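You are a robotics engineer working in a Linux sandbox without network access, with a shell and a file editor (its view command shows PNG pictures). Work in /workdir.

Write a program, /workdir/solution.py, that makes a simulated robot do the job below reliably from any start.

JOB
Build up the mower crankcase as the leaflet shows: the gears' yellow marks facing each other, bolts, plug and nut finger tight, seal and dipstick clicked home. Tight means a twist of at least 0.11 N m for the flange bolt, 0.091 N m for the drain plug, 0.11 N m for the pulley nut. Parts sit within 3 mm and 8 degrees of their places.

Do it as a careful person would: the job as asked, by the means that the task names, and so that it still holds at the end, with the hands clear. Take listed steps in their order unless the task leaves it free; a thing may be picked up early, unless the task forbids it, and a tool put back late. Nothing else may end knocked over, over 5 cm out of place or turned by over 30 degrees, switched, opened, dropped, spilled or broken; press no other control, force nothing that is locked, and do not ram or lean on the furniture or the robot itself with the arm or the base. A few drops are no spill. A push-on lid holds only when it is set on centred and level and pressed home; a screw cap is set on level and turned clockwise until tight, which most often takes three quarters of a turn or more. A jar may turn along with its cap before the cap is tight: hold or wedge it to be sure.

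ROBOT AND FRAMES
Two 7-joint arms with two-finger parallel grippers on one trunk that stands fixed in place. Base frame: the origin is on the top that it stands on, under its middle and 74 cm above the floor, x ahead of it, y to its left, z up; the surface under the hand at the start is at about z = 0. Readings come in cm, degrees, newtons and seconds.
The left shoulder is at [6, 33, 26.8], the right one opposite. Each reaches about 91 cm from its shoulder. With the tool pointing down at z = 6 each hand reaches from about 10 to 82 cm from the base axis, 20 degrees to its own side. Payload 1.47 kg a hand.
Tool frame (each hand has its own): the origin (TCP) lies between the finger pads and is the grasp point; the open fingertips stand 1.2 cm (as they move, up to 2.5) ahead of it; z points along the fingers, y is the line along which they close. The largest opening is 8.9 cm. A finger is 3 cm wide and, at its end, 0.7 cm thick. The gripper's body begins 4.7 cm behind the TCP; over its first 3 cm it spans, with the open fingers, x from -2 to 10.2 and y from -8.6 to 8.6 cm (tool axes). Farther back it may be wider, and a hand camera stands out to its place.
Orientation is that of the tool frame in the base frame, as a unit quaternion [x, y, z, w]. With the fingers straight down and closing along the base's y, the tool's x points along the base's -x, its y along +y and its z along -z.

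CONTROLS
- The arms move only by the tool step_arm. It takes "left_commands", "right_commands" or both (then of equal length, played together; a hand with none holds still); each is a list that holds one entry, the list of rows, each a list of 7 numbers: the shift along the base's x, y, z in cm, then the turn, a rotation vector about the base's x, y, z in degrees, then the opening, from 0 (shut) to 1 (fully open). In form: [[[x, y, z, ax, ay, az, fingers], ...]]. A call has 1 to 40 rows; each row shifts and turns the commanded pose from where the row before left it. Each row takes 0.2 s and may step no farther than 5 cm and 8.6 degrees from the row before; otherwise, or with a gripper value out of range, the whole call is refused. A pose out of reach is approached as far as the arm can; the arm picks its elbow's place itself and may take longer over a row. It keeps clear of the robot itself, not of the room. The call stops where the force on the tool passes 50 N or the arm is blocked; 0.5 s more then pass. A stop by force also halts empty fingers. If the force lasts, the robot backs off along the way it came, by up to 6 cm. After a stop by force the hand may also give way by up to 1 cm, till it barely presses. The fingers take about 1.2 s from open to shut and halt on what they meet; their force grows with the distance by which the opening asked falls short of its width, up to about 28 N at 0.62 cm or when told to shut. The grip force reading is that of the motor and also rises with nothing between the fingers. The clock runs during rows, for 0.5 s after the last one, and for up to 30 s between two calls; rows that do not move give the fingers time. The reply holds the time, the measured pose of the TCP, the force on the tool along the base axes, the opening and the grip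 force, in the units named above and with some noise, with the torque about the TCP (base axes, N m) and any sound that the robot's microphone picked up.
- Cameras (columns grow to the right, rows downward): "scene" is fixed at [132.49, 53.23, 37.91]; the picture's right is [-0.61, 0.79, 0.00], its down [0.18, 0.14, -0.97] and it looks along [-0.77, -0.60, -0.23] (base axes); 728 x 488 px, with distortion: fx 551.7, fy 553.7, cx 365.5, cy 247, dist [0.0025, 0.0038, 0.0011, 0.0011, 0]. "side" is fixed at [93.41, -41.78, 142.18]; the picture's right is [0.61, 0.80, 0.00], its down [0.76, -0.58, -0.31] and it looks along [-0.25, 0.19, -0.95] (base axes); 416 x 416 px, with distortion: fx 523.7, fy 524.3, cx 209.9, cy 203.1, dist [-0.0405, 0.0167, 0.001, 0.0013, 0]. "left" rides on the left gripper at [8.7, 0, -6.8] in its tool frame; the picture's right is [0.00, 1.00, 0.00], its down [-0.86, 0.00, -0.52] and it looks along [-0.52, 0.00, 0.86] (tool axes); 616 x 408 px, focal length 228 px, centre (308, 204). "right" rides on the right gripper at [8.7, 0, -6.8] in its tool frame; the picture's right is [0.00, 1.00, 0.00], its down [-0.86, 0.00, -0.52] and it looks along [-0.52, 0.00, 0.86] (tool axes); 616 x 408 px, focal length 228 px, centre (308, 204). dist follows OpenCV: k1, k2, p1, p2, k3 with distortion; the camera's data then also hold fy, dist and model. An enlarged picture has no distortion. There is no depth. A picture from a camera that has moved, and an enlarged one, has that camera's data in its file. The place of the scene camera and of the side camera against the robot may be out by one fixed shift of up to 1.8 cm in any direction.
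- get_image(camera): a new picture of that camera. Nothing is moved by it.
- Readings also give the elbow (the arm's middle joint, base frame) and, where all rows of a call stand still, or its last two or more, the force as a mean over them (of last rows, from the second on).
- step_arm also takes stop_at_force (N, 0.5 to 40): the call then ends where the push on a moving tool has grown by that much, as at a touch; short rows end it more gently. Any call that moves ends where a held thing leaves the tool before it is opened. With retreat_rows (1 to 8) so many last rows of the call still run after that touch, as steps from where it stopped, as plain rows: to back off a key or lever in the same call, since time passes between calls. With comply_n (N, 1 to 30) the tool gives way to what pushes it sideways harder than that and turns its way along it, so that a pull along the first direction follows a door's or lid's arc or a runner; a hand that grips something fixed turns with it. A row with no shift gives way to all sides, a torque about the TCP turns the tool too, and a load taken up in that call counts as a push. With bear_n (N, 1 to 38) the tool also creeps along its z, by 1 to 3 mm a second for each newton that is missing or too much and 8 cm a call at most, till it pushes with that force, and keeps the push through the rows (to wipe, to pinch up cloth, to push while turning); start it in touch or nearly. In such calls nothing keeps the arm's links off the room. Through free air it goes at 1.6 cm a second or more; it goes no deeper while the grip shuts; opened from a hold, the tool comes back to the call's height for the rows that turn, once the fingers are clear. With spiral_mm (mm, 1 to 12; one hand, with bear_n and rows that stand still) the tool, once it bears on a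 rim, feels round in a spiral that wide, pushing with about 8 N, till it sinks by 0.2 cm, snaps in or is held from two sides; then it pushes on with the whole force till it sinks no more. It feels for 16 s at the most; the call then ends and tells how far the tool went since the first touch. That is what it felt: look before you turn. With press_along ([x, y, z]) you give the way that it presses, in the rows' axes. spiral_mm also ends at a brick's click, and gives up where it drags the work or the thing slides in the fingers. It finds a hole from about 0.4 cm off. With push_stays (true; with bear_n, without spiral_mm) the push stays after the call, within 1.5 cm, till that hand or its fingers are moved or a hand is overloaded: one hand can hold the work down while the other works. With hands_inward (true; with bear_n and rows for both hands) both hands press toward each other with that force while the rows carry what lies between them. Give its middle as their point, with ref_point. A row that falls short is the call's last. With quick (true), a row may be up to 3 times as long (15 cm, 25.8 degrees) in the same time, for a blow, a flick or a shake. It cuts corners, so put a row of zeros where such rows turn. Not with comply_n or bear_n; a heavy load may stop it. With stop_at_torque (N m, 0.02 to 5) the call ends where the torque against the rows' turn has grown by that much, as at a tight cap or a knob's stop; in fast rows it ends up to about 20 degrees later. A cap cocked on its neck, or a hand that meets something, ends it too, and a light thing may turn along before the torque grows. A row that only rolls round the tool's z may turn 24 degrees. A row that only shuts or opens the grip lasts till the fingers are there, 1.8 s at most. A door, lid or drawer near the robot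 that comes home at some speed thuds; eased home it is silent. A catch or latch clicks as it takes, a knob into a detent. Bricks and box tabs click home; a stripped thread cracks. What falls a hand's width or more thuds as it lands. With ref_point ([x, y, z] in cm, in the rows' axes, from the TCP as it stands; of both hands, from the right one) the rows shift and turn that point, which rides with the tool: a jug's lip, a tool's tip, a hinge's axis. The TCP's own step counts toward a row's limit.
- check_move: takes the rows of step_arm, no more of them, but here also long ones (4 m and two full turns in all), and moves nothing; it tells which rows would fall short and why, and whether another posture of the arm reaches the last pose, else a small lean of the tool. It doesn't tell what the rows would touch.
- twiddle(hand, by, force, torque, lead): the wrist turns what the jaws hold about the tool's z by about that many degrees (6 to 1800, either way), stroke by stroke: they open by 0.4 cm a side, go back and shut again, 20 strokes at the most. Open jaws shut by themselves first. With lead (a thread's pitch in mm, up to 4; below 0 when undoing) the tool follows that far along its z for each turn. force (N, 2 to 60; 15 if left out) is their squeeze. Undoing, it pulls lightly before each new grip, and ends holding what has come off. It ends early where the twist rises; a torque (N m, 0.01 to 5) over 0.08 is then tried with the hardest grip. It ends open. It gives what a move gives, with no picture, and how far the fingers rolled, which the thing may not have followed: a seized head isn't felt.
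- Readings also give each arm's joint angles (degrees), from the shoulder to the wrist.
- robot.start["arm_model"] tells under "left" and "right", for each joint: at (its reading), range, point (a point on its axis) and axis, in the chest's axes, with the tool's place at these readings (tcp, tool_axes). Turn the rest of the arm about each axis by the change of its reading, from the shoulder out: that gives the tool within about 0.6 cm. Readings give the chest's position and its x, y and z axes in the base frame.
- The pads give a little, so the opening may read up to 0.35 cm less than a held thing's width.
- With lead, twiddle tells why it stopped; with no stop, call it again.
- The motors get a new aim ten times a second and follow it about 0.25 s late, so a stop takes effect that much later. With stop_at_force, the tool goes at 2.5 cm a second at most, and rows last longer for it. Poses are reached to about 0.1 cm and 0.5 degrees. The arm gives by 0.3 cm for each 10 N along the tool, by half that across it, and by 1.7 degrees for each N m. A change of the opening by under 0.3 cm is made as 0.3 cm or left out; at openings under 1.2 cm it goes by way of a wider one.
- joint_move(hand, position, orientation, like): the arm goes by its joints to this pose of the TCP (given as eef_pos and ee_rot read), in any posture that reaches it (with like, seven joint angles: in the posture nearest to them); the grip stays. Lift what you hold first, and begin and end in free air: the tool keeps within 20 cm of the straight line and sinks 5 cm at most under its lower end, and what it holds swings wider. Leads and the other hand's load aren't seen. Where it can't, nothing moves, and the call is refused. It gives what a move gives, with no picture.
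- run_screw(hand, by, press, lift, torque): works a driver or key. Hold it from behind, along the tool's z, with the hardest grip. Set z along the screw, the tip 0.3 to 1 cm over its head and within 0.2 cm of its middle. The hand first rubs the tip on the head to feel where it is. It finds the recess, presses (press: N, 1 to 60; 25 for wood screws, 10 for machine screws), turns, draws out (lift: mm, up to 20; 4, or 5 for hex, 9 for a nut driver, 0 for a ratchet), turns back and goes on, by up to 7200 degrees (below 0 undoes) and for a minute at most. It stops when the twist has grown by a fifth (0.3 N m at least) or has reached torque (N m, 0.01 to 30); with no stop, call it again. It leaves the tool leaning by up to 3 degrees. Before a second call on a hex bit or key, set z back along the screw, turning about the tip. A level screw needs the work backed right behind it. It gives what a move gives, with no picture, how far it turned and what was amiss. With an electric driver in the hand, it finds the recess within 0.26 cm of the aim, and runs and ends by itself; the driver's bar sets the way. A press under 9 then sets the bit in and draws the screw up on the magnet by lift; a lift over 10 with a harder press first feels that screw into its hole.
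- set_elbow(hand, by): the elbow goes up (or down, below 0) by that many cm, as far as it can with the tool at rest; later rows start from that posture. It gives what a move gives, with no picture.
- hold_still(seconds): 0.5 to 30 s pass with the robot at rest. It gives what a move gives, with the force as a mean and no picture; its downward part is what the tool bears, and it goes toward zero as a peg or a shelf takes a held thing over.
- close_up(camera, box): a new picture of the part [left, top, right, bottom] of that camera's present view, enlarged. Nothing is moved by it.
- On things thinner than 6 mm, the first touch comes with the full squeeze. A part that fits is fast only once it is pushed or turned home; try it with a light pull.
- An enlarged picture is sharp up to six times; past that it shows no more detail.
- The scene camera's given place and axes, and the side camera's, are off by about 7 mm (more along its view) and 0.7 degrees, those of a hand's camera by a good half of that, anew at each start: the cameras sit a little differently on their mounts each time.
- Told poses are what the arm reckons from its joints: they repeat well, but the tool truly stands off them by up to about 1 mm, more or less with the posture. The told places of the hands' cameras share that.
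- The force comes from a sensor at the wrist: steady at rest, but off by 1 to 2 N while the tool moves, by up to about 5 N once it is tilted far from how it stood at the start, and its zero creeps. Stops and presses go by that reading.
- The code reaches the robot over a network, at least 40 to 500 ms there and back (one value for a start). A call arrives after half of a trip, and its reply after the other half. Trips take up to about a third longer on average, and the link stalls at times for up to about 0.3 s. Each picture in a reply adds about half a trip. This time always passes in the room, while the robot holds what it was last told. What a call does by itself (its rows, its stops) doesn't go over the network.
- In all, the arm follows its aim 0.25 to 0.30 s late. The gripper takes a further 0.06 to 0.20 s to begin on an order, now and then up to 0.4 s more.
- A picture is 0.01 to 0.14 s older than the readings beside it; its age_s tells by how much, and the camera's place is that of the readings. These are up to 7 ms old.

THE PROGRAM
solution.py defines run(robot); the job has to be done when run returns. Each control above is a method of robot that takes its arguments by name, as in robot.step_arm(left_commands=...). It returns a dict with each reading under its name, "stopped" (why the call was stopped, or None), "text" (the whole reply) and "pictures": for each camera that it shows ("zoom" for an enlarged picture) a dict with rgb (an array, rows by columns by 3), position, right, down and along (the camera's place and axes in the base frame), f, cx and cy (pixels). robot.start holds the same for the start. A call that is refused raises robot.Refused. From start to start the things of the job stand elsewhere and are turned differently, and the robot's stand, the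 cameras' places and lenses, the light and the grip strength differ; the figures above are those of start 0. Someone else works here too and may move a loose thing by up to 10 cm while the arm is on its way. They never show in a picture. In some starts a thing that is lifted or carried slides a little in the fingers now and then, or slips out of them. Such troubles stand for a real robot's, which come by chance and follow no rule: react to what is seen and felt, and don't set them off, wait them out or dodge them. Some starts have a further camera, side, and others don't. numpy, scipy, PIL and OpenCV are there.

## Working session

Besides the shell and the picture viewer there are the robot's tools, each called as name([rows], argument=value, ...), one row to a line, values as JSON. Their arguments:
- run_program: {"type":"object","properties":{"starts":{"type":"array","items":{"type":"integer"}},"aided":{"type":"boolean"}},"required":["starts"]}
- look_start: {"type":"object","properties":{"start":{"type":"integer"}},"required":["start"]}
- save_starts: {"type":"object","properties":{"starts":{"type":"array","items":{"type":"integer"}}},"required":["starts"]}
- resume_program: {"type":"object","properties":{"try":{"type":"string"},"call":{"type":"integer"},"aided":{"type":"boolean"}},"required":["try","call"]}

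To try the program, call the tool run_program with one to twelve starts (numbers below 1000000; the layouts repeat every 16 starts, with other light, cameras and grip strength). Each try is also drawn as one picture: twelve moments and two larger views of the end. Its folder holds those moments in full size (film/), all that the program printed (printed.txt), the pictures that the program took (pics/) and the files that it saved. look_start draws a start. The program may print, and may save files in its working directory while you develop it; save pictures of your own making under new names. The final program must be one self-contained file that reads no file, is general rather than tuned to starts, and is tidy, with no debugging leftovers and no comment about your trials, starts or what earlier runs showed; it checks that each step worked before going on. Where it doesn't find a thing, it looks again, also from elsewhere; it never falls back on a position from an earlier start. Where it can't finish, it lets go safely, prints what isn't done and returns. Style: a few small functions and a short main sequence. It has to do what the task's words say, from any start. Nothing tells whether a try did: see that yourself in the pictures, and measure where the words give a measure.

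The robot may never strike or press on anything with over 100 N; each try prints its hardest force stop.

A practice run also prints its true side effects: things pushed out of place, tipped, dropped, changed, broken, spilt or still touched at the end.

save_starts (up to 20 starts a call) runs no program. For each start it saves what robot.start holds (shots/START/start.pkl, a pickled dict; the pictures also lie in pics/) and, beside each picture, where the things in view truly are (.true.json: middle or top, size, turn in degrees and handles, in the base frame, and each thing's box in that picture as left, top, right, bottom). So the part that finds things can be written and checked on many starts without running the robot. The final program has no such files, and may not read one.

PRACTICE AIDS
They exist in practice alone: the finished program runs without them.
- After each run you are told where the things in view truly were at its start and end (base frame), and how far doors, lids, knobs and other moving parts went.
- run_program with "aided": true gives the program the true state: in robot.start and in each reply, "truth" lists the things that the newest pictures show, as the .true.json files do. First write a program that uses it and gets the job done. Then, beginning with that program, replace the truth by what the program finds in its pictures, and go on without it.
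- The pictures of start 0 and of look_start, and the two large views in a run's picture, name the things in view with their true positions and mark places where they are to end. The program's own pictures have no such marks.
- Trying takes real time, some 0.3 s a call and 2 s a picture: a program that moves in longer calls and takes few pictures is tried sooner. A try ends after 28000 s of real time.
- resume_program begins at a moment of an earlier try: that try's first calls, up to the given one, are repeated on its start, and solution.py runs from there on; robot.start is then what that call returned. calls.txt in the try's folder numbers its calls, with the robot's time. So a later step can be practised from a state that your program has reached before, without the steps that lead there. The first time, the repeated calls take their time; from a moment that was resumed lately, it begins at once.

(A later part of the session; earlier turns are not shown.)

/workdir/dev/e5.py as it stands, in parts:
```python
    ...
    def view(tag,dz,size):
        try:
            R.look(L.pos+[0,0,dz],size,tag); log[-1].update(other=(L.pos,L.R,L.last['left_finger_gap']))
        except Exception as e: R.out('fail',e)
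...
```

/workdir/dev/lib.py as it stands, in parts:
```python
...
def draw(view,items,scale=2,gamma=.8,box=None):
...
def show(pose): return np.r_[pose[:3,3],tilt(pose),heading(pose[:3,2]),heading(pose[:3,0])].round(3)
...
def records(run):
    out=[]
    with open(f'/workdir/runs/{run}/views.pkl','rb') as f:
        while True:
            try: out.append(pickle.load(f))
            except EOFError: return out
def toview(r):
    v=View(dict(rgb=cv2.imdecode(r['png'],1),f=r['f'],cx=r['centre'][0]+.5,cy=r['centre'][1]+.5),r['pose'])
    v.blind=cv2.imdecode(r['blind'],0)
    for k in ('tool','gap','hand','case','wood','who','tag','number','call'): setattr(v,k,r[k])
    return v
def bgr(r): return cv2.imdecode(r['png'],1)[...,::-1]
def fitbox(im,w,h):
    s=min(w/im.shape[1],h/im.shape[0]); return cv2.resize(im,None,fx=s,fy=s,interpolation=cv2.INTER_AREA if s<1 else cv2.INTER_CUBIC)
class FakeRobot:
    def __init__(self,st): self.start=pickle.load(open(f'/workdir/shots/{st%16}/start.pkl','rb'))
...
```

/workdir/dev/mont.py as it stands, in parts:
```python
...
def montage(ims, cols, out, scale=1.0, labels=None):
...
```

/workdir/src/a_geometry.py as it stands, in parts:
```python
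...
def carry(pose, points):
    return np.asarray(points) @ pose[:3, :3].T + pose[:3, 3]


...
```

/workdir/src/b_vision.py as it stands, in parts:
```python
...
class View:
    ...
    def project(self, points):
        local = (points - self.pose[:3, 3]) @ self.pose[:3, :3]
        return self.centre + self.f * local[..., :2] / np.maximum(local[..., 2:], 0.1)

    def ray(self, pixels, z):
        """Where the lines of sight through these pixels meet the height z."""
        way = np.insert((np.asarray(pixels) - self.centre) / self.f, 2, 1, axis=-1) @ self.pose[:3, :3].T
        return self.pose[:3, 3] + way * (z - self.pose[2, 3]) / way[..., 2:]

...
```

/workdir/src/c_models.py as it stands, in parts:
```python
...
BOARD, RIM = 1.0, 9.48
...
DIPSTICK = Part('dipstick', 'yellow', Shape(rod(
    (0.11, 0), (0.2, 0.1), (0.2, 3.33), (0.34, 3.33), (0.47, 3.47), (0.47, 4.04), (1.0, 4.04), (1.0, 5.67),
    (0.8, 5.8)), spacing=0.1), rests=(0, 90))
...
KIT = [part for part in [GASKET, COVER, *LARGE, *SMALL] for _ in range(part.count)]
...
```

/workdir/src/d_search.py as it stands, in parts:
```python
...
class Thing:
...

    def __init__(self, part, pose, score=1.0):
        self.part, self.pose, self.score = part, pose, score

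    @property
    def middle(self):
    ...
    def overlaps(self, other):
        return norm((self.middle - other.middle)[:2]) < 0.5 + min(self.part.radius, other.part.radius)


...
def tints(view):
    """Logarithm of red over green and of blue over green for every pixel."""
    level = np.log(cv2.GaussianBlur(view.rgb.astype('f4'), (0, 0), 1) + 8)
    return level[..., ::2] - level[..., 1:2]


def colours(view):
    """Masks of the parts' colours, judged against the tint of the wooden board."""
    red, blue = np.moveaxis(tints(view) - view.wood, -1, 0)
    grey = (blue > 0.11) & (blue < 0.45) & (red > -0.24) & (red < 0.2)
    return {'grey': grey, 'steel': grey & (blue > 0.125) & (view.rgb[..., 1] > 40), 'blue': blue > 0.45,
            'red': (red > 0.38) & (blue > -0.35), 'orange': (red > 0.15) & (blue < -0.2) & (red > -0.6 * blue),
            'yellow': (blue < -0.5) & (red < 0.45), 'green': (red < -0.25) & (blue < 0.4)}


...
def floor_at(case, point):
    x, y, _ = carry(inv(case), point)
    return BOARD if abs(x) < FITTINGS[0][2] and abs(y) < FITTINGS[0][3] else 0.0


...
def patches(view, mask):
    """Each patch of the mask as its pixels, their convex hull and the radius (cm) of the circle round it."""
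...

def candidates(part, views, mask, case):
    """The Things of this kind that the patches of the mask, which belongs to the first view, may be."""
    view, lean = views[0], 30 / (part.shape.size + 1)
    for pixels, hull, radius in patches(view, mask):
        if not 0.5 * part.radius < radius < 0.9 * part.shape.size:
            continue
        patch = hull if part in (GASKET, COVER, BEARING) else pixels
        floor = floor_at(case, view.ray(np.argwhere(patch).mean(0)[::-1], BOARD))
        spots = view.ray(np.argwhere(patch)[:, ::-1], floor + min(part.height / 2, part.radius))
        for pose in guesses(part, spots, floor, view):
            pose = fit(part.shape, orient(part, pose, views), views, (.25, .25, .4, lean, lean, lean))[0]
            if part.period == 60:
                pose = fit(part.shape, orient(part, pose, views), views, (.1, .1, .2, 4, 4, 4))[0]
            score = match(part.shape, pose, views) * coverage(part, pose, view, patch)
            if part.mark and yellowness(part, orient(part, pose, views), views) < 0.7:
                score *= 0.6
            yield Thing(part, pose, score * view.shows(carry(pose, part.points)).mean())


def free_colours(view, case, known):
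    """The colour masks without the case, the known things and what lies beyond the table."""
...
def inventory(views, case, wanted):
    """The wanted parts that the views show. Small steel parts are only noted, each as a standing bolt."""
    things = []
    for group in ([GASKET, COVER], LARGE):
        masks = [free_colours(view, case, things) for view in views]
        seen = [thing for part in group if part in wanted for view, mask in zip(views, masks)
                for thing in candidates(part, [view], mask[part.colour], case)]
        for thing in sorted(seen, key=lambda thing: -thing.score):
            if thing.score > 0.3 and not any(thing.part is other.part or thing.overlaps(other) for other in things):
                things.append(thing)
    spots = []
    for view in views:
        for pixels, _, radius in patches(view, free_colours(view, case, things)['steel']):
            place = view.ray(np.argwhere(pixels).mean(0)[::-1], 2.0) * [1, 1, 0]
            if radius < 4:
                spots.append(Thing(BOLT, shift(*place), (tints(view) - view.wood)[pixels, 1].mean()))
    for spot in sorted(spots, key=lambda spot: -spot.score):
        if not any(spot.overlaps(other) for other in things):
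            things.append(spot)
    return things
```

View /tmp/m.png

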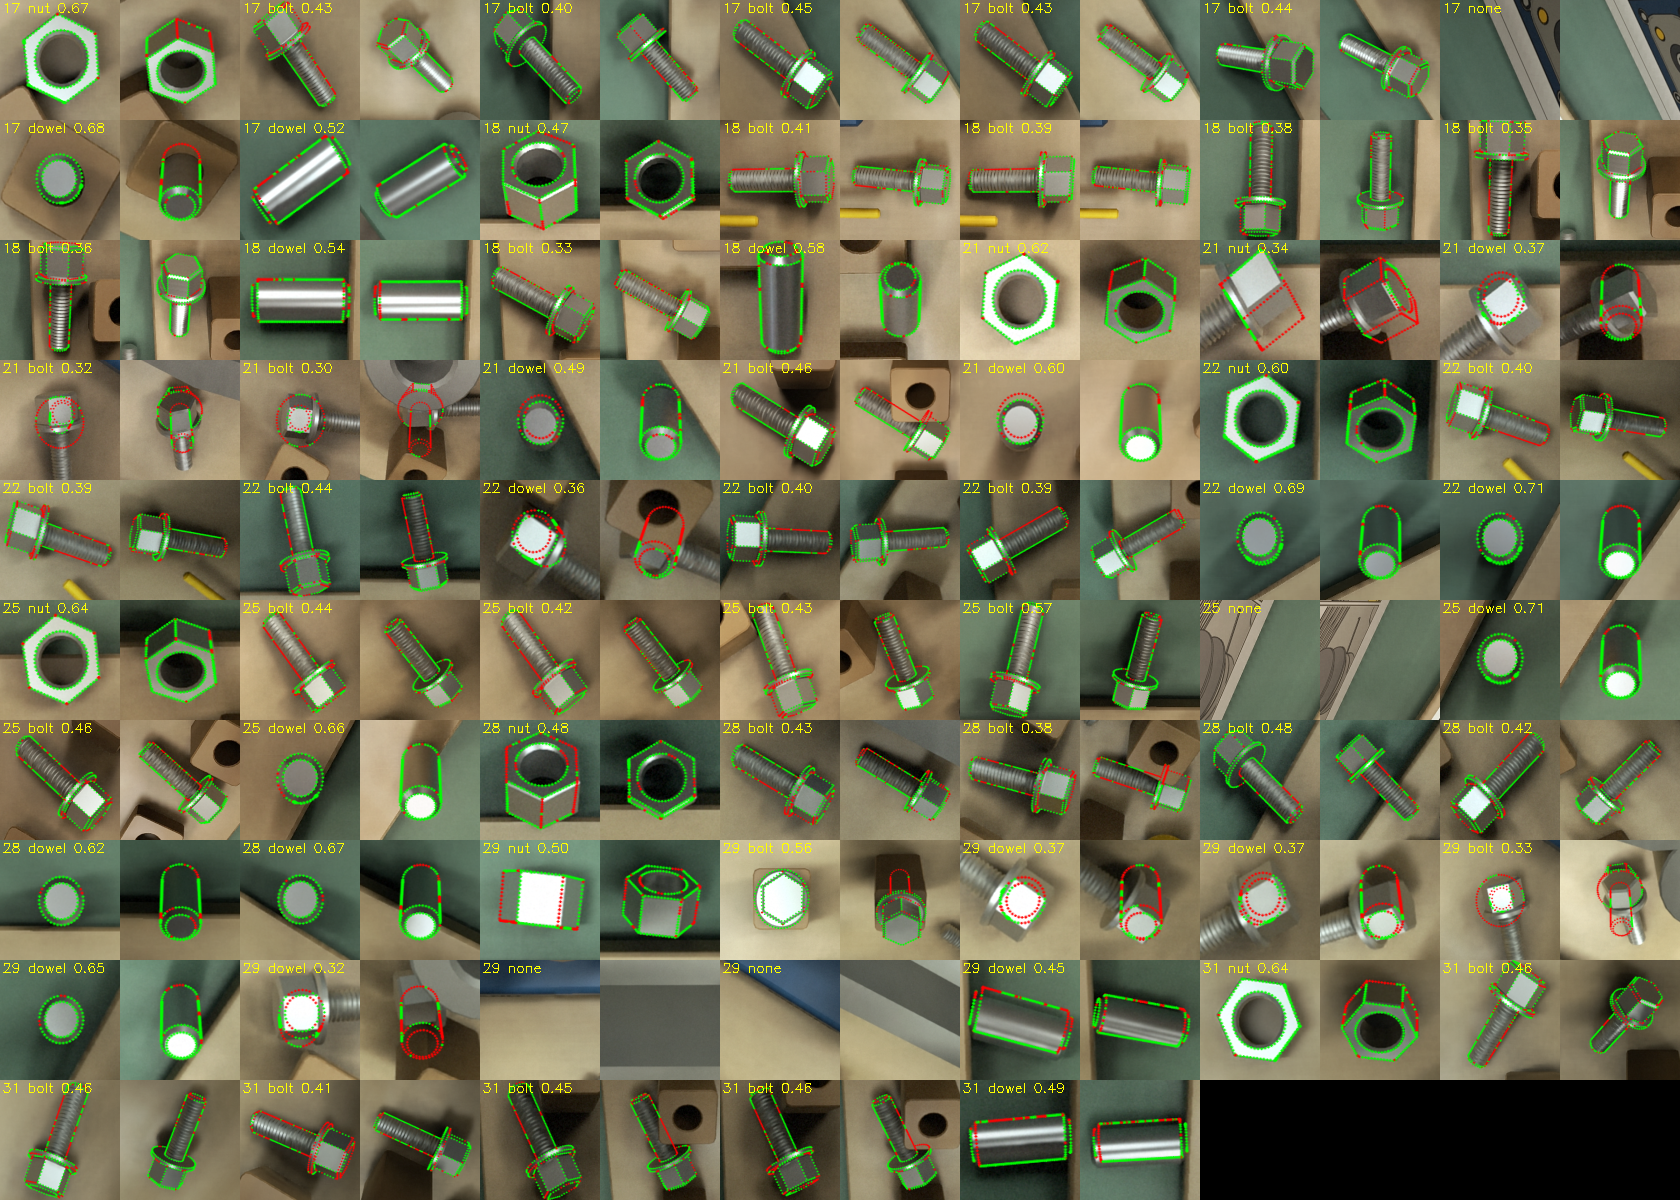

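```bash
cd /workdir; cat > /tmp/a.py <<'EOF'
import sys; sys.path.insert(0,'/workdir/dev')
from lib import *
ims=[]
for run,idx in (('21',(1,3,4)),('22',(4,)),('29',(2,4,6,9)),('18',(6,))):
    V=[r for r in records('009_start'+run) if r['kind']=='view' and r['tag'] and r['tag'][0]=='bolt']
    for i in idx:
        v=toview(V[2*i]); m=free_colours(v,v.case,[])['steel']
        t=tints(v)-v.wood
        im=v.rgb[...,::-1].copy(); im2=im.copy(); im2[m]=(im2[m]*.5+[0,0,127]).astype('u1')
        b=cv2.applyColorMap(np.clip(t[...,1]*600+100,0,255).astype('u1'),cv2.COLORMAP_JET)
        ims+=[fitbox(x[:,100:516],200,200) for x in (im,im2,b)]
montage(ims,9,'/tmp/m.png')
EOF
python3 /tmp/a.py
```

```text
(no output)
```

View /tmp/m.png

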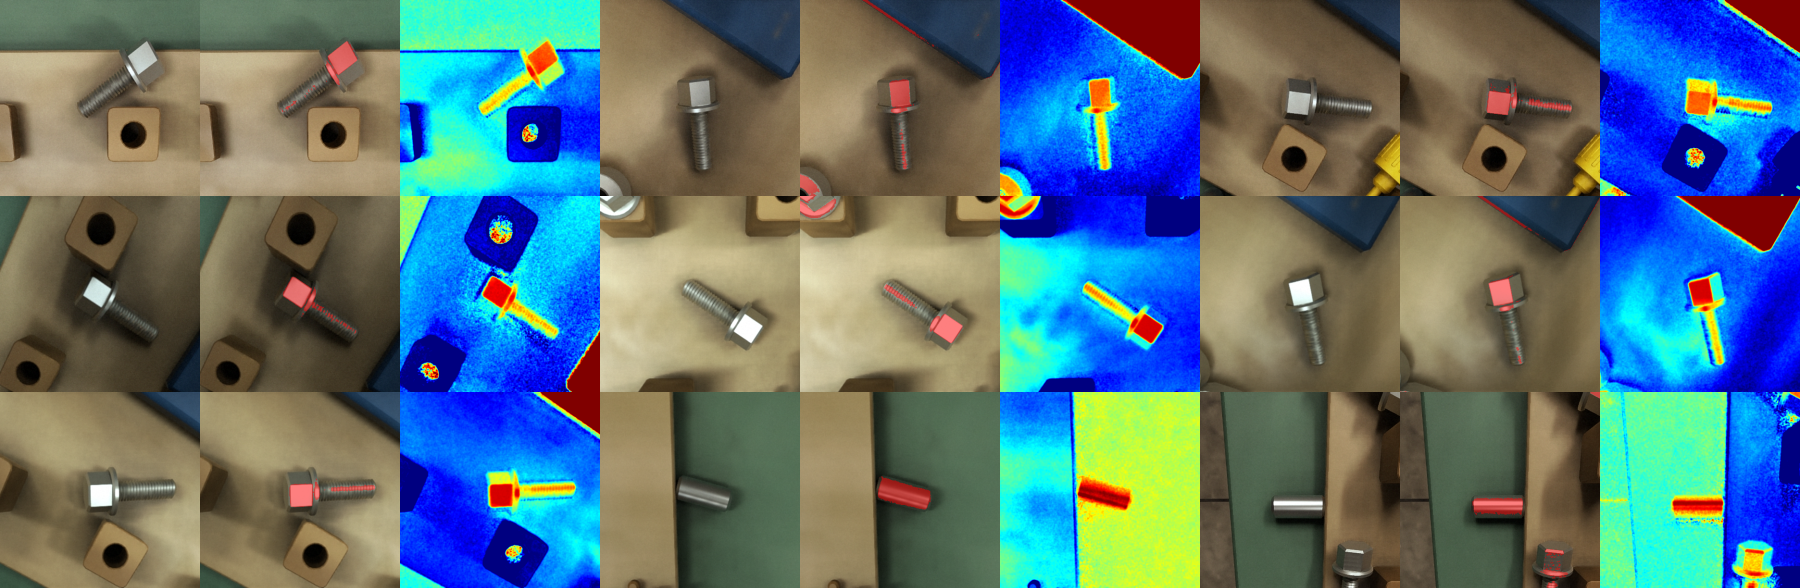

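```bash
cd /workdir; python3 - <<'EOF'
s=open('src/d_search.py').read()
s=s.replace("""    red, blue = np.moveaxis(tints(view) - view.wood, -1, 0)
""","""    tint = tints(view) - view.wood
    wooden = (np.abs(tint + [0, 0.03]) < [0.15, 0.1]).all(-1)
    red, blue = np.moveaxis(tint - (np.median(tint[wooden], 0) if wooden.mean() > 0.1 else 0), -1, 0)
""")
s=s.replace("grey & (blue > 0.125) & (view.rgb[..., 1] > 40)","grey & (view.rgb[..., 1] > 32)")
open('src/d_search.py','w').write(s)
EOF
python3 dev/t_insp.py bolt 17 18 21 22 25 28 29 31 | cut -c1-3,13-140 | awk '{print}' | sed 's/  */ /g' > /tmp/o.txt; awk '{printf "%s %s %s %s | ", $1,$4,$5,$(NF-1); if(NR%6==0) print ""}' /tmp/o.txt
```

```text
17 nut 0.62 0.36 | 17 bolt 0.48 0.24 | 17 bolt 0.56 0.40 | 17 bolt 0.51 0.19 | 17 bolt 0.52 0.20 | 17 bolt 0.60 0.27 | 
17 nut 0.05 0.03 | 17 dowel 0.72 0.28 | 17 dowel 0.54 0.34 | 18 nut 0.58 0.41 | 18 bolt 0.50 0.18 | 18 bolt 0.50 0.21 | 
18 bolt 0.50 0.36 | 18 bolt 0.56 0.28 | 18 bolt 0.57 0.20 | 18 dowel 0.55 0.35 | 18 bolt 0.51 0.13 | 18 dowel 0.62 0.49 | 
21 nut 0.59 0.27 | 21 bolt 0.46 0.22 | 21 bolt 0.51 0.23 | 21 bolt 0.48 0.27 | 21 bolt 0.41 0.24 | 21 dowel 0.59 0.31 | 
21 bolt 0.51 0.35 | 21 dowel 0.72 0.28 | 22 nut 0.58 0.38 | 22 bolt 0.43 0.20 | 22 bolt 0.41 0.23 | 22 bolt 0.43 0.27 | 
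22 bolt 0.41 0.20 | 22 bolt 0.45 0.34 | 22 bolt 0.44 0.27 | 22 dowel 0.71 0.29 | 22 dowel 0.73 0.31 | 25 nut 0.64 0.32 | 
25 bolt 0.46 0.37 | 25 bolt 0.44 0.36 | 25 bolt 0.47 0.31 | 25 bolt 0.58 0.16 | 25 none  -> | 25 dowel 0.72 0.32 | 
25 bolt 0.51 0.22 | 25 dowel 0.75 0.30 | 28 nut 0.52 0.33 | 28 bolt 0.47 0.35 | 28 bolt 0.41 0.32 | 28 bolt 0.52 0.37 | 
28 bolt 0.46 0.24 | 28 dowel 0.63 0.29 | 28 dowel 0.67 0.30 | 29 nut 0.50 0.33 | 29 bolt 0.57 0.31 | 29 bolt 0.44 0.21 | 
29 bolt 0.44 0.22 | 29 bolt 0.47 0.21 | 29 dowel 0.67 0.33 | 29 bolt 0.36 0.29 | 29 none  -> | 29 none  -> | 
29 dowel 0.47 0.26 | 31 nut 0.43 0.34 | 31 bolt 0.49 0.26 | 31 bolt 0.49 0.20 | 31 bolt 0.43 0.21 | 31 bolt 0.48 0.33 | 
31 bolt 0.48 0.20 | 31 dowel 0.49 0.33 | 
```

View /tmp/m.png

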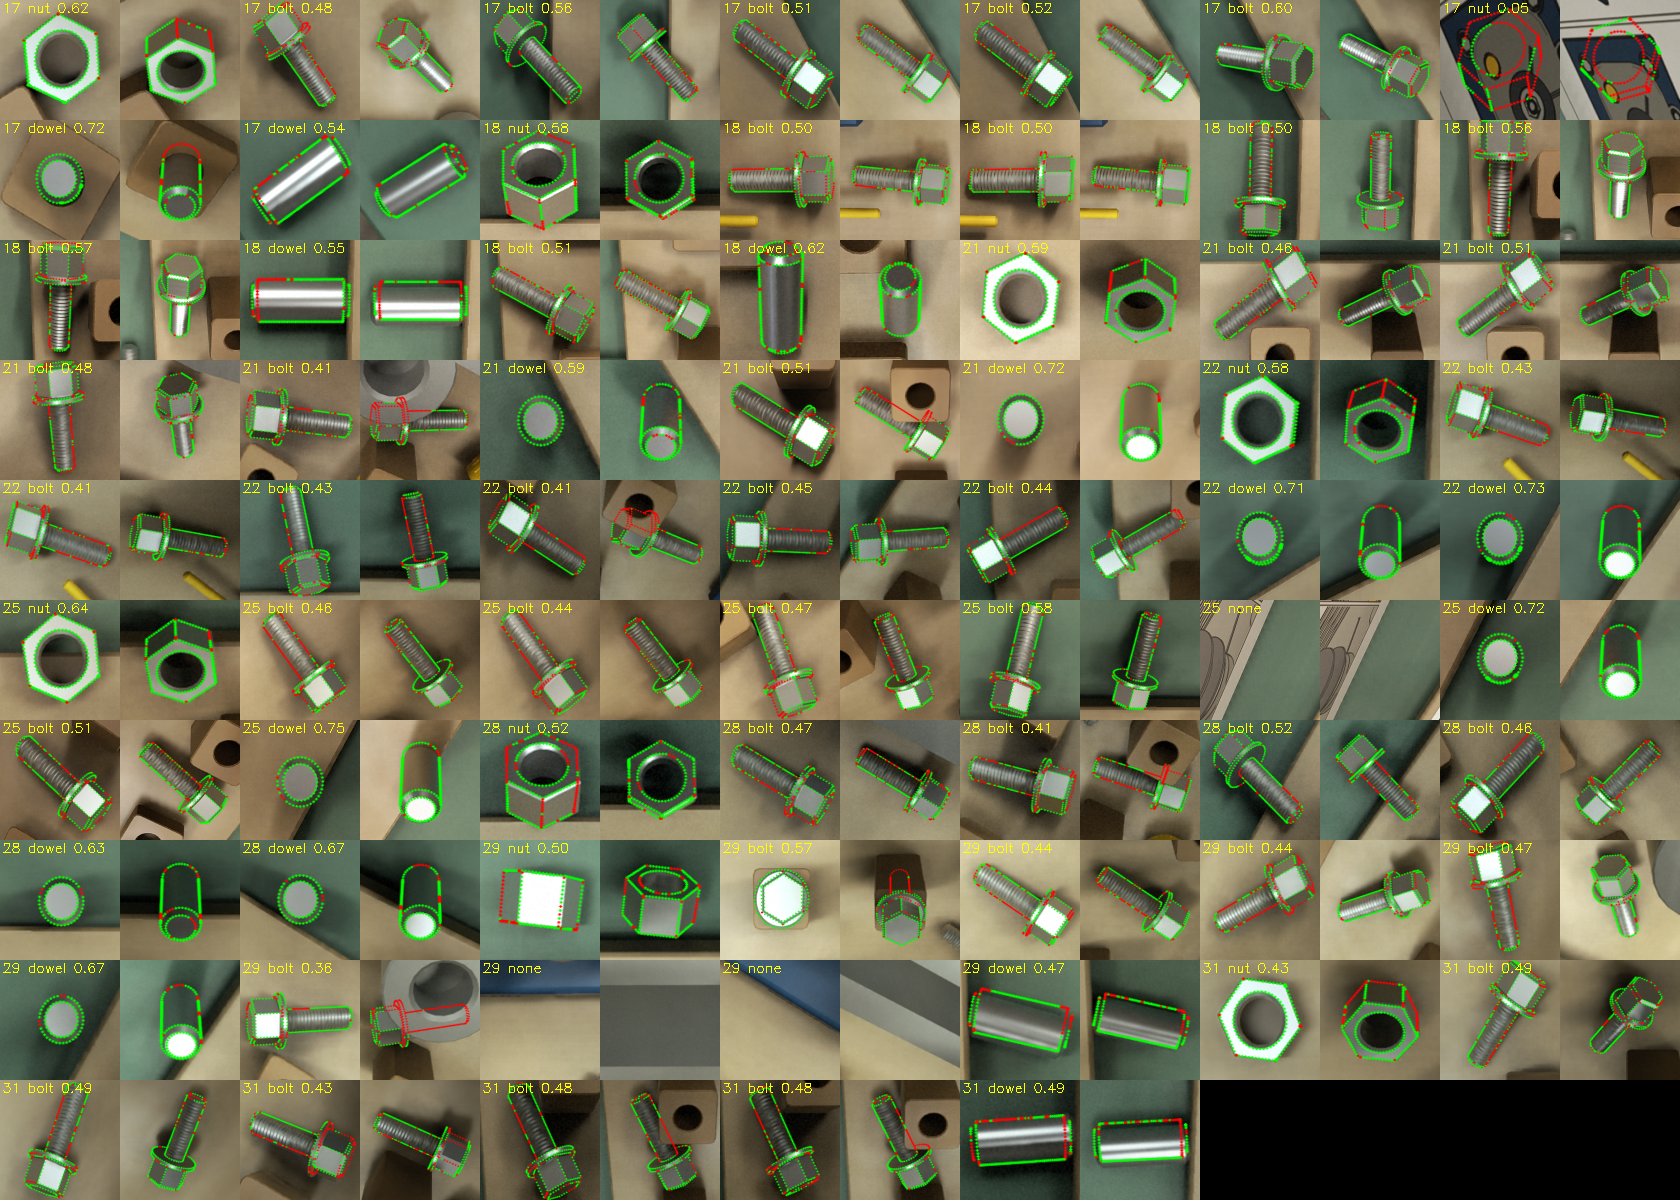

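```bash
cd /workdir; python3 dev/t_insp.py "camshaft,bearing,pulley,crank gear,governor gear,dipstick,drain plug,seal,governor spool,thrust washer,pulley washer,gasket,cover" 17 18 21 22 25 28 29 31 | sed 's/  */ /g' > /tmp/o.txt; sort -k2,3 -s /tmp/o.txt | sed -E 's/^(..) (.*) [0-9.]+ -> [a-z ]+/\1 \2 /; s/ alt.* ([0-9]+s)/ \1/' 
```

```text
21 bearing 0.44 m0.71 [ 55.94 -33.06 1.02 0.29 52.55 0.05] low 1.01 0s
29 bearing 0.45 m0.73 [ 63.55 -29.23 1.01 0.53 57.19 -0.14] low 0.99 0s
28 bearing 0.46 m0.74 [ 54.04 -27.92 1.04 0.19 78.79 -0.09] low 1.03 0s
31 bearing 0.45 m0.71 [ 52.76 -47.23 0.98 0.44 -28.35 0.28] low 0.96 0s
17 bearing 0.44 m0.71 [ 54.91 -30.73 0.98 0.39 68.38 -0.08] low 0.97 0s
18 bearing 0.45 m0.73 [ 54.9 -30.83 1.04 0.35 -73.91 0.1 ] low 1.03 0s
22 bearing 0.47 m0.75 [ 54.04 -23.54 0.99 0.39 -48.22 0.04] low 0.98 0s
25 bearing 0.45 m0.72 [ 54.08 -49.87 1.02 0.71 29.92 0.36] low 0.99 0s
29 camshaft 0.73 m0.76 [ 64.36 -20.13 1.06 0.13 163.9 -159.69] low 1.06 1s
31 camshaft 0.72 m0.74 [ 58.98 -35.02 1.26 0.33 -35.14 -0.1 ] low 1.25 1s
17 camshaft 0.77 m0.80 [ 58.87 -14.93 1.17 0.1 161.29 0.13] low 1.17 1s
21 camshaft 0.77 m0.79 [ 64.62 -27.56 1.03 0.16 -118.99 62.8 ] low 1.03 1s
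28 camshaft 0.77 m0.80 [ 59.03 -15.02 1.27 0.07 -172.75 -0.02] low 1.27 1s
18 camshaft 0.81 m0.84 [ 62. -20.65 1.11 0.43 -68.57 -61.91] low 1.11 1s
25 camshaft 0.81 m0.84 [ 58.99 -34.94 1.25 0.24 -9.66 -0.06] low 1.25 1s
22 camshaft 0.79 m0.82 [ 59.05 -15.06 1.26 0.19 87.42 0.05] low 1.25 1s
29 cover 0.75 m0.78 [ 41.45 32.39 1.08 0.32 -18.13 -0.04] low 1.03 2s
17 cover 0.79 m0.81 [ 41.44 37.36 1.04 0.36 -24.53 0.01] low 0.98 1s
21 cover 0.79 m0.81 [41.49 27.32 0.98 0.44 1.24 -0.06] low 0.93 2s
22 cover 0.78 m0.80 [ 36.85 46.4 1. 4.3 147.23 -168.58] low 0.21 1s
18 cover 0.81 m0.82 [ 41.49 32.38 1.06 0.33 -15.03 -0.09] low 1.01 1s
25 cover 0.80 m0.81 [ 41.5 17.46 1.02 0.43 -16.34 0.15] low 0.96 1s
28 cover 0.78 m0.80 [ 39.75 39.15 1.09 0.38 -21.16 -26.1 ] low 1.04 2s
31 cover 0.80 m0.82 [ 39.94 23.76 1.02 0.35 -0.84 -158. ] low 0.96 2s
17 crank gea 0.56 m0.69 [ 63.1 -25.43 0.98 0.13 -163.45 14.29] low 0.97 0s
18 crank gea 0.58 m0.77 [ 64.1 -35.73 1.06 0.56 -77.41 130.1 ] low 1.04 0s
21 crank gea 0.53 m0.74 [ 62.5 -40.08 1.05 0.36 -66.5 27.56] low 1.04 0s
22 crank gea 0.53 m0.76 [ 62.04 -24.59 1.05 0.25 47.5 -0.04] low 1.04 1s
25 crank gea 0.55 m0.76 [ 61.97 -44.4 1.07 0.8 10.84 -0.23] low 1.04 0s
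28 crank gea 0.61 m0.74 [ 63.73 -22.22 1.01 0.5 109.36 -4.54] low 0.99 1s
29 crank gea 0.59 m0.70 [ 54.49 -34.93 1.06 0.67 -126.9 -137.53] low 1.04 0s
31 crank gea 0.51 m0.62 [ 64.24 -44.24 0.99 1.7 2.22 -52.6 ] low 0.93 0s
31 dipstick 0.65 m0.69 [ 46.28 9.07 2. 88.6 -16.64 -18.71] low 1.10 0s
29 dipstick 0.15 m0.20 [ 51.1 19.71 0.12 1.56 -179.52 0. ] low 0.12 0s
18 dipstick 
22 dipstick 0.64 m0.68 [ 47.83 26.48 2.16 91.9 -132.46 48.04] low 0.97 0s
25 dipstick 0.68 m0.74 [ 58.98 -4.77 1.89 89.75 -16.51 -17.76] low 0.91 0s
28 dipstick 0.65 m0.68 [ 56.87 27.26 1.97 89.67 -64.68 -67.45] low 1.00 0s
21 dipstick 0.69 m0.72 [ 65.08 10.76 2.07 89.94 169.41 155.14] low 1.08 0s
17 dipstick 0.48 m0.50 [ 59.46 9.22 2. 90.24 86.18 -97.57] low 0.98 0s
17 drain plu 0.71 m0.76 [ 46.12 52.09 -0.09 0.17 171.23 53.79] low -0.09 1s
18 drain plu 0.72 m0.76 [ 62.02 44.86 0.93 0.06 -52.56 50.26] low 0.93 1s
21 drain plu 0.73 m0.76 [ 60.39 28.56 1.03 1.55 -100.15 26.07] low 1.02 1s
22 drain plu 0.70 m0.72 [ 64. 44.69 0.84 0.63 -52.33 46.04] low 0.84 1s
25 drain plu 0.72 m0.73 [ 61.7 17.84 0.93 0.68 -87.92 47.55] low 0.92 1s
28 drain plu 0.57 m0.61 [ 66.48 36.63 1.22 104.8 -6.88 107.02] low -0.09 1s
29 drain plu 0.68 m0.74 [63.34 43.38 0.99 1.45 43.52 21.39] low 0.98 1s
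31 drain plu 0.58 m0.62 [ 67.28 25.33 1.22 104.39 -2.6 110.71] low -0.08 1s
31 gasket 0.72 m0.73 [ 41.45 -37.52 1.94 0.3 2.48 -0.06] low 1.90 2s
17 gasket 0.74 m0.75 [ 41.43 -17.51 1.94 0.21 -160.11 0.13] low 1.91 1s
21 gasket 0.70 m0.73 [ 41.54 -27.47 1.96 0.1 -142.4 0.11] low 1.94 1s
29 gasket 0.73 m0.74 [ 41.59 -22.51 1.96 0.14 56.34 0.06] low 1.93 1s
18 gasket 0.75 m0.76 [ 41.39 -22.5 2.04 0.78 -89.99 179.77] low 1.91 2s
25 gasket 0.74 m0.77 [ 41.49 -37.44 2.02 0.23 -30.39 0.03] low 1.98 1s
28 gasket 0.74 m0.75 [ 41.55 -17.49 1.95 0.12 -122.08 -0.08] low 1.93 2s
22 gasket 0.77 m0.78 [ 41.49 -17.51 1.95 0.39 -1.69 0.06] low 1.90 2s
21 governor 0.66 m0.76 [ 54.51 -21.56 1.01 0.68 -93.18 18.7 ] low 0.99 0s
31 governor 0.66 m0.78 [ 62. -26.59 0.97 0.7 75.03 22.41] low 0.95 1s
17 governor 0.66 m0.78 [ 63.08 -6.63 0.99 0.44 -121.48 25.92] low 0.97 1s
28 governor 0.68 m0.80 [ 62.04 -6.49 0.98 0.58 -98.98 22.21] low 0.96 1s
29 governor 0.65 m0.77 [ 62. -11.41 0.92 0.15 -117.64 -0.11] low 0.92 1s
18 governor 0.71 m0.80 [ 61.9 -11.57 1.01 1.01 -87.12 22.36] low 0.98 0s
22 governor 0.71 m0.83 [ 64.46 -4.27 1.01 0.36 110.7 8.08] low 1.00 0s
25 governor 0.71 m0.81 [ 61.33 -23.01 1.05 1.22 -51.39 15.11] low 1.01 0s
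22 governor 0.74 m0.77 [ 51.18 -14.25 1.01 0.23 74.41 -0.15] low 1.00 0s
29 governor 0.74 m0.77 [ 54.84 -17.5 1.05 0.2 -63.14 0.67] low 1.05 0s
31 governor 0.67 m0.70 [ 47.16 -50.24 1.31 171.25 26.31 179.52] low -0.55 0s
18 governor 0.78 m0.81 [ 52.59 -18.1 1.08 0.27 -102.83 0.21] low 1.07 0s
21 governor 0.70 m0.72 [ 42.11 -40.3 1.06 0.59 33.78 0.38] low 1.05 0s
17 governor 0.75 m0.78 [ 45.88 -29.45 1. 0.11 -65.84 0.61] low 1.00 0s
28 governor 0.78 m0.81 [ 61.24 -29.11 1.04 0.2 79.32 0.4 ] low 1.04 0s
25 governor 0.77 m0.80 [ 60.92 -49.11 1.07 0.05 -46.74 -0.15] low 1.07 0s
17 pulley 0.70 m0.73 [51.73 52.91 0.61 12.32 90.43 -0.02] low 0.03 1s
25 pulley 0.69 m0.71 [44.79 32.48 0.67 14.08 90.32 27.28] low 0.01 0s
22 pulley 0.65 m0.71 [ 59.02 31.7 1.01 0.09 30.52 -62.02] low 1.00 0s
18 pulley 0.72 m0.77 [ 55.15 26.16 1.01 0.65 -82.82 -42.02] low 0.98 1s
28 pulley 0.71 m0.77 [55.23 35. 0.98 0.13 28.62 -0.08] low 0.97 0s
21 pulley 0.69 m0.78 [ 54.02 25.72 0.96 0.78 -22.83 110.01] low 0.93 1s
29 pulley 0.72 m0.75 [55.22 29.99 0.96 0.23 2.18 1.99] low 0.95 1s
31 pulley 0.72 m0.79 [55.25 14.97 0.97 0.29 58.43 -0.05] low 0.95 1s
17 pulley wa 0.76 m0.79 [ 54.41 43.01 1.85 3.36 -108.3 -0.04] low 1.76 0s
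18 pulley wa 0.77 m0.80 [ 54.51 38.02 1.88 1.78 -89.2 -0.14] low 1.84 0s
21 pulley wa 0.76 m0.79 [ 54.53 33.02 1.88 1.69 -118.36 0.07] low 1.83 0s
22 pulley wa 0.73 m0.77 [ 54.53 42.96 1.85 0.97 -53.01 0.13] low 1.82 0s
25 pulley wa 0.74 m0.78 [ 54.48 23.09 1.83 0.81 -153.12 -0.06] low 1.81 0s
28 pulley wa 0.75 m0.79 [ 54.41 43.01 1.88 1.33 -86.54 -0.14] low 1.85 0s
29 pulley wa 0.72 m0.76 [ 54.45 37.99 1.86 1.59 -73.33 0.02] low 1.82 0s
31 pulley wa 0.75 m0.79 [ 54.45 22.99 1.87 2.3 -121.33 0.1 ] low 1.81 0s
22 seal 0.66 m0.68 [63.54 51.15 0.88 35.26 89.81 90.15] low 0.01 0s
29 seal 0.76 m0.78 [ 58.18 45.8 1.08 0.35 -78.74 0.43] low 1.07 0s
28 seal 0.67 m0.69 [ 59.85 51.16 0.86 35.28 90.1 105.12] low -0.01 0s
25 seal 0.71 m0.73 [ 53. 31.7 0.72 26.95 90.63 104.74] low 0.04 0s
17 seal 0.78 m0.78 [ 64.13 50.5 0.99 0.31 -11.33 0.12] low 0.98 0s
21 seal 0.73 m0.75 [ 51.68 41.82 0.67 25.26 90.39 118.63] low 0.03 0s
31 seal 0.78 m0.79 [53.57 30.17 1. 0.39 21.48 0.42] low 0.99 0s
18 seal 0.79 m0.80 [ 64.04 36.95 1.08 0.18 -20.59 0.44] low 1.08 0s
17 thrust wa 0.74 m0.84 [ 54.36 -6.46 1.9 2.14 145.87 0.12] low 1.84 0s
18 thrust wa 0.83 m0.87 [ 54.41 -11.59 1.99 1.88 -74.37 -0.08] low 1.93 0s
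21 thrust wa 0.77 m0.86 [ 54.52 -16.46 1.97 1.93 -66.46 0.32] low 1.91 0s
22 thrust wa 0.84 m0.87 [ 54.57 -6.53 1.92 2.46 -176.26 -0.1 ] low 1.84 0s
25 thrust wa 0.84 m0.87 [ 54.48 -26.44 1.92 1.76 -43.97 0.13] low 1.87 0s
28 thrust wa 0.78 m0.85 [ 54.54 -6.5 1.91 2. 167.2 0.07] low 1.85 0s
29 thrust wa 0.71 m0.84 [ 54.51 -11.43 1.89 1.81 147.54 0.33] low 1.83 0s
31 thrust wa 0.76 m0.82 [ 54.52 -26.54 1.92 3.47 7.36 -0.05] low 1.81 0s
```

```bash
cd /workdir
python3 - <<'EOF'
import re
s=open('src/d_search.py').read()
s=s.replace('''    def __init__(self, part, pose, score=1.0):
        self.part, self.pose, self.score = part, pose, score
''','''    def __init__(self, part, pose, score=1.0):
        self.part, self.pose, self.score = part, pose, score
        self.vague = False
''')
s=s.replace('''def candidates(part, views, mask, case):
    """The Things of this kind that the patches of the mask, which belongs to the first view, may be."""
''','''def candidates(part, views, mask, case):
    """The Things of this kind that the patches of the mask, which belongs to the first view, may be."""
''')
s=s.replace('''        floor = floor_at(case, view.ray(np.argwhere(patch).mean(0)[::-1], BOARD))
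        spots = view.ray(np.argwhere(patch)[:, ::-1], floor + min(part.height / 2, part.radius))
''','''        half = min(part.height / 2, part.radius)
        floor = floor_at(case, view.ray(np.argwhere(patch).mean(0)[::-1], BOARD + half))
        spots = view.ray(np.argwhere(patch)[:, ::-1], floor + half)
''')
s=s.replace('''        if not any(spot.overlaps(other) for other in things):
            things.append(spot)
''','''        if not any(spot.overlaps(other) for other in things):
            spot.vague = True
            things.append(spot)
''')
open('src/d_search.py','w').write(s)
EOF
cat > /tmp/a.py <<'EOF'
import sys; sys.path.insert(0,'/workdir/dev')
from lib import *
ims=[]
for run in ('18','29','17'):
    V=[r for r in records('009_start'+run) if r['kind']=='view' and r['tag'] and r['tag'][0]=='dipstick']
    v=toview(V[0]); m=free_colours(v,v.case,[])['yellow']
    im=v.rgb[...,::-1].copy(); im2=im.copy(); im2[m]=(im2[m]*.5+[0,0,127]).astype('u1')
    ims+=[fitbox(x,400,270) for x in (im,im2,bgr(V[1]))]
    print([r for _,_,r in patches(v,m)], DIPSTICK.shape.size)
montage(ims,3,'/tmp/m.png')
EOF
python3 /tmp/a.py
```

```text
[np.float64(3.0249928679618847)] 6.452107502035852
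[np.float64(3.6888991601107115)] 6.452107502035852
[np.float64(4.036769221284674)] 6.452107502035852
```

View /tmp/m.png

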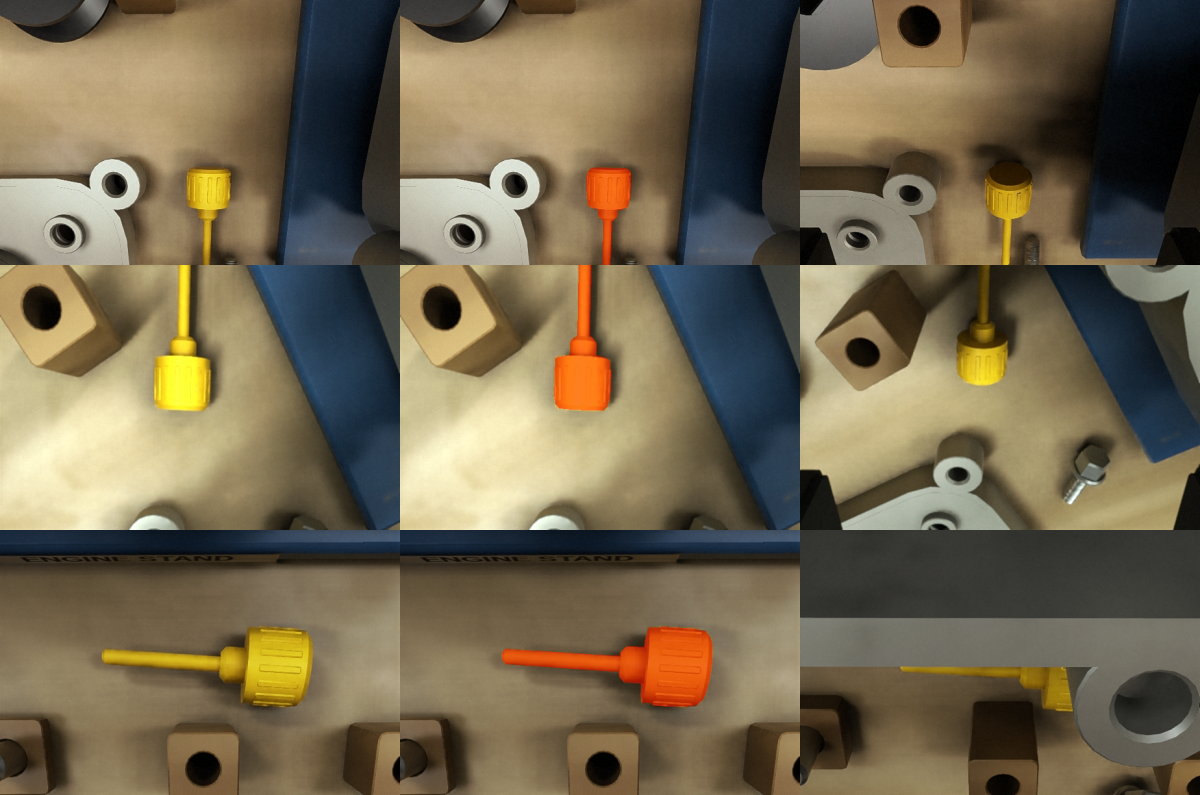

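```bash
cd /workdir; cat > /tmp/a.py <<'EOF'
import sys; sys.path.insert(0,'/workdir/dev')
from lib import *
ims=[]
for run in ('18','29'):
    R=records('009_start'+run)
    pose=[r for r in R if r['kind']=='view' and r['tag'] and r['tag'][0]=='dipstick'][0]['tag'][1]
    print(show(pose))
    T=[toview(r) for r in R if r['kind']=='view' and r['who'].startswith('survey')][4:6]
    ims+=[draw(v,[(DIPSTICK.shape,pose)],1) for v in T]
montage(ims,2,'/tmp/m.png')
EOF
python3 /tmp/a.py; cat runs/009_start18/printed.txt | head
```

```text
[ 45.768  20.622   1.64   89.888  -6.505 -10.316]
[ 50.254  19.174   0.547   4.132 104.801   0.061]
```

View /tmp/m.png

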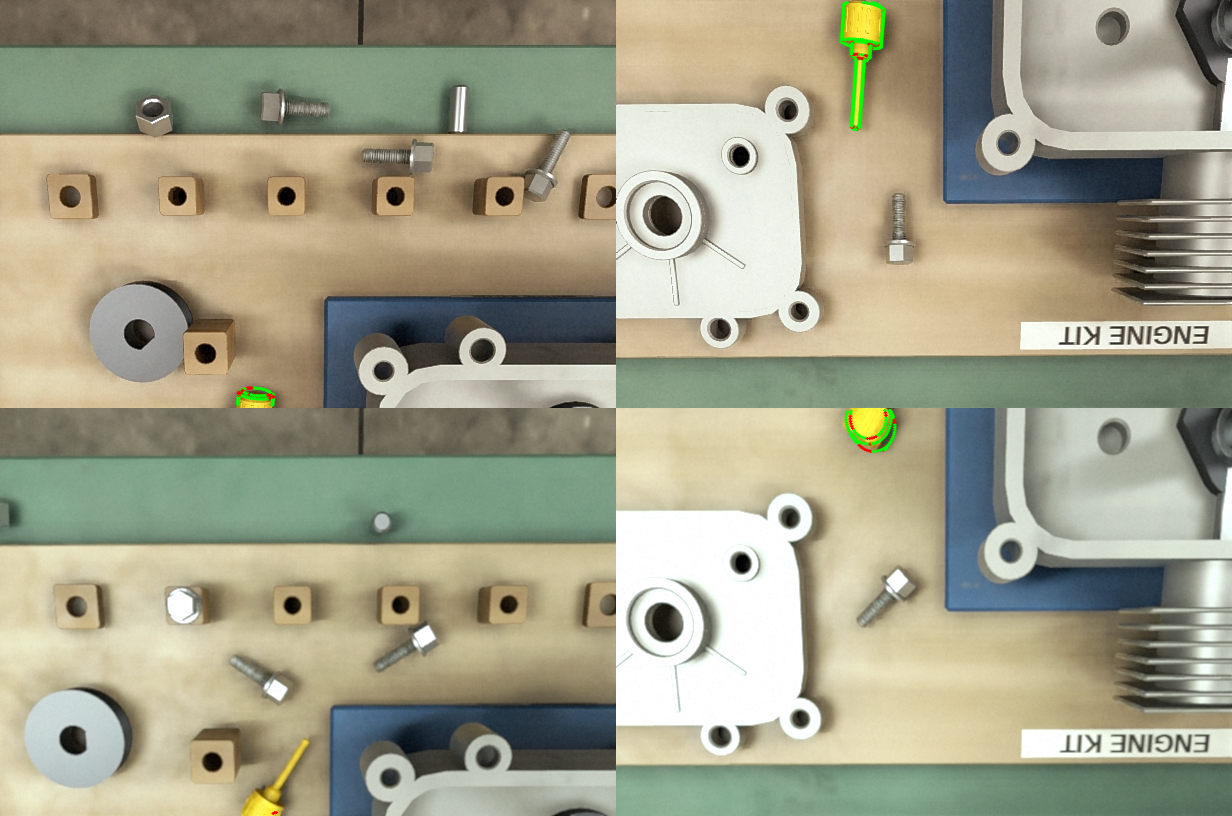

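```bash
cd /workdir; cat > /tmp/a.py <<'EOF'
import sys; sys.path.insert(0,'/workdir/dev')
from lib import *
import re
calls=open('runs/009_start18/calls.txt').read().split('\n')
print([c for c in calls if 'close_up' in c][8:11])
R=records('009_start18'); w=FakeRobot(18).start['pictures']['left']; print(w['f'],w['cx'],w['cy'])
PARTS={p.name:p for p in KIT}
for r in R:
    if r['kind']=='view' and r['tag'] and r['tag'][0] in('dipstick','cover'):
        v=toview(r); P=carry(r['tag'][1],PARTS[r['tag'][0]].points); px=v.project(P)
        k=r['f']/w['f']; box=np.r_[-r['centre'],[616,408]-r['centre']]/k+[308,204,308,204]
        print(r['tag'][0],r['hand'],px.min(0),px.max(0),r['f'],'box',box,[c for c in calls if c.strip().startswith(str(r['call'])+' ') or c.strip().startswith(str(r['call'])+':')])
EOF
python3 /tmp/a.py; head -5 runs/009_start18/calls.txt
```

```text
['31 61.1 s close_up', '34 65.7 s close_up', '37 69.8 s close_up']
227.6 308.0 204.0
cover left [109.104  55.079] [506.929 354.686] 518.8 box [173.098  16.234 443.34  195.226] ['75 151.0 s close_up']
cover left [95.992 59.254] [521.88  349.673] 591.5 box [189.679  60.206 426.706 217.198] ['78 154.8 s close_up']
dipstick left [269.395  87.638] [346.896 308.436] 431.9 box [149.434   0.272 474.049 215.277] ['93 175.3 s close_up']
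dipstick left [266.19  107.601] [351.042 301.703] 599.1 box [194.181 126.196 428.201 281.196] ['97 180.3 s close_up']
1 3.4 s joint_move
2 4.7 s step_arm
3 9.4 s joint_move
4 10.8 s step_arm
5 11.2 s close_up
```

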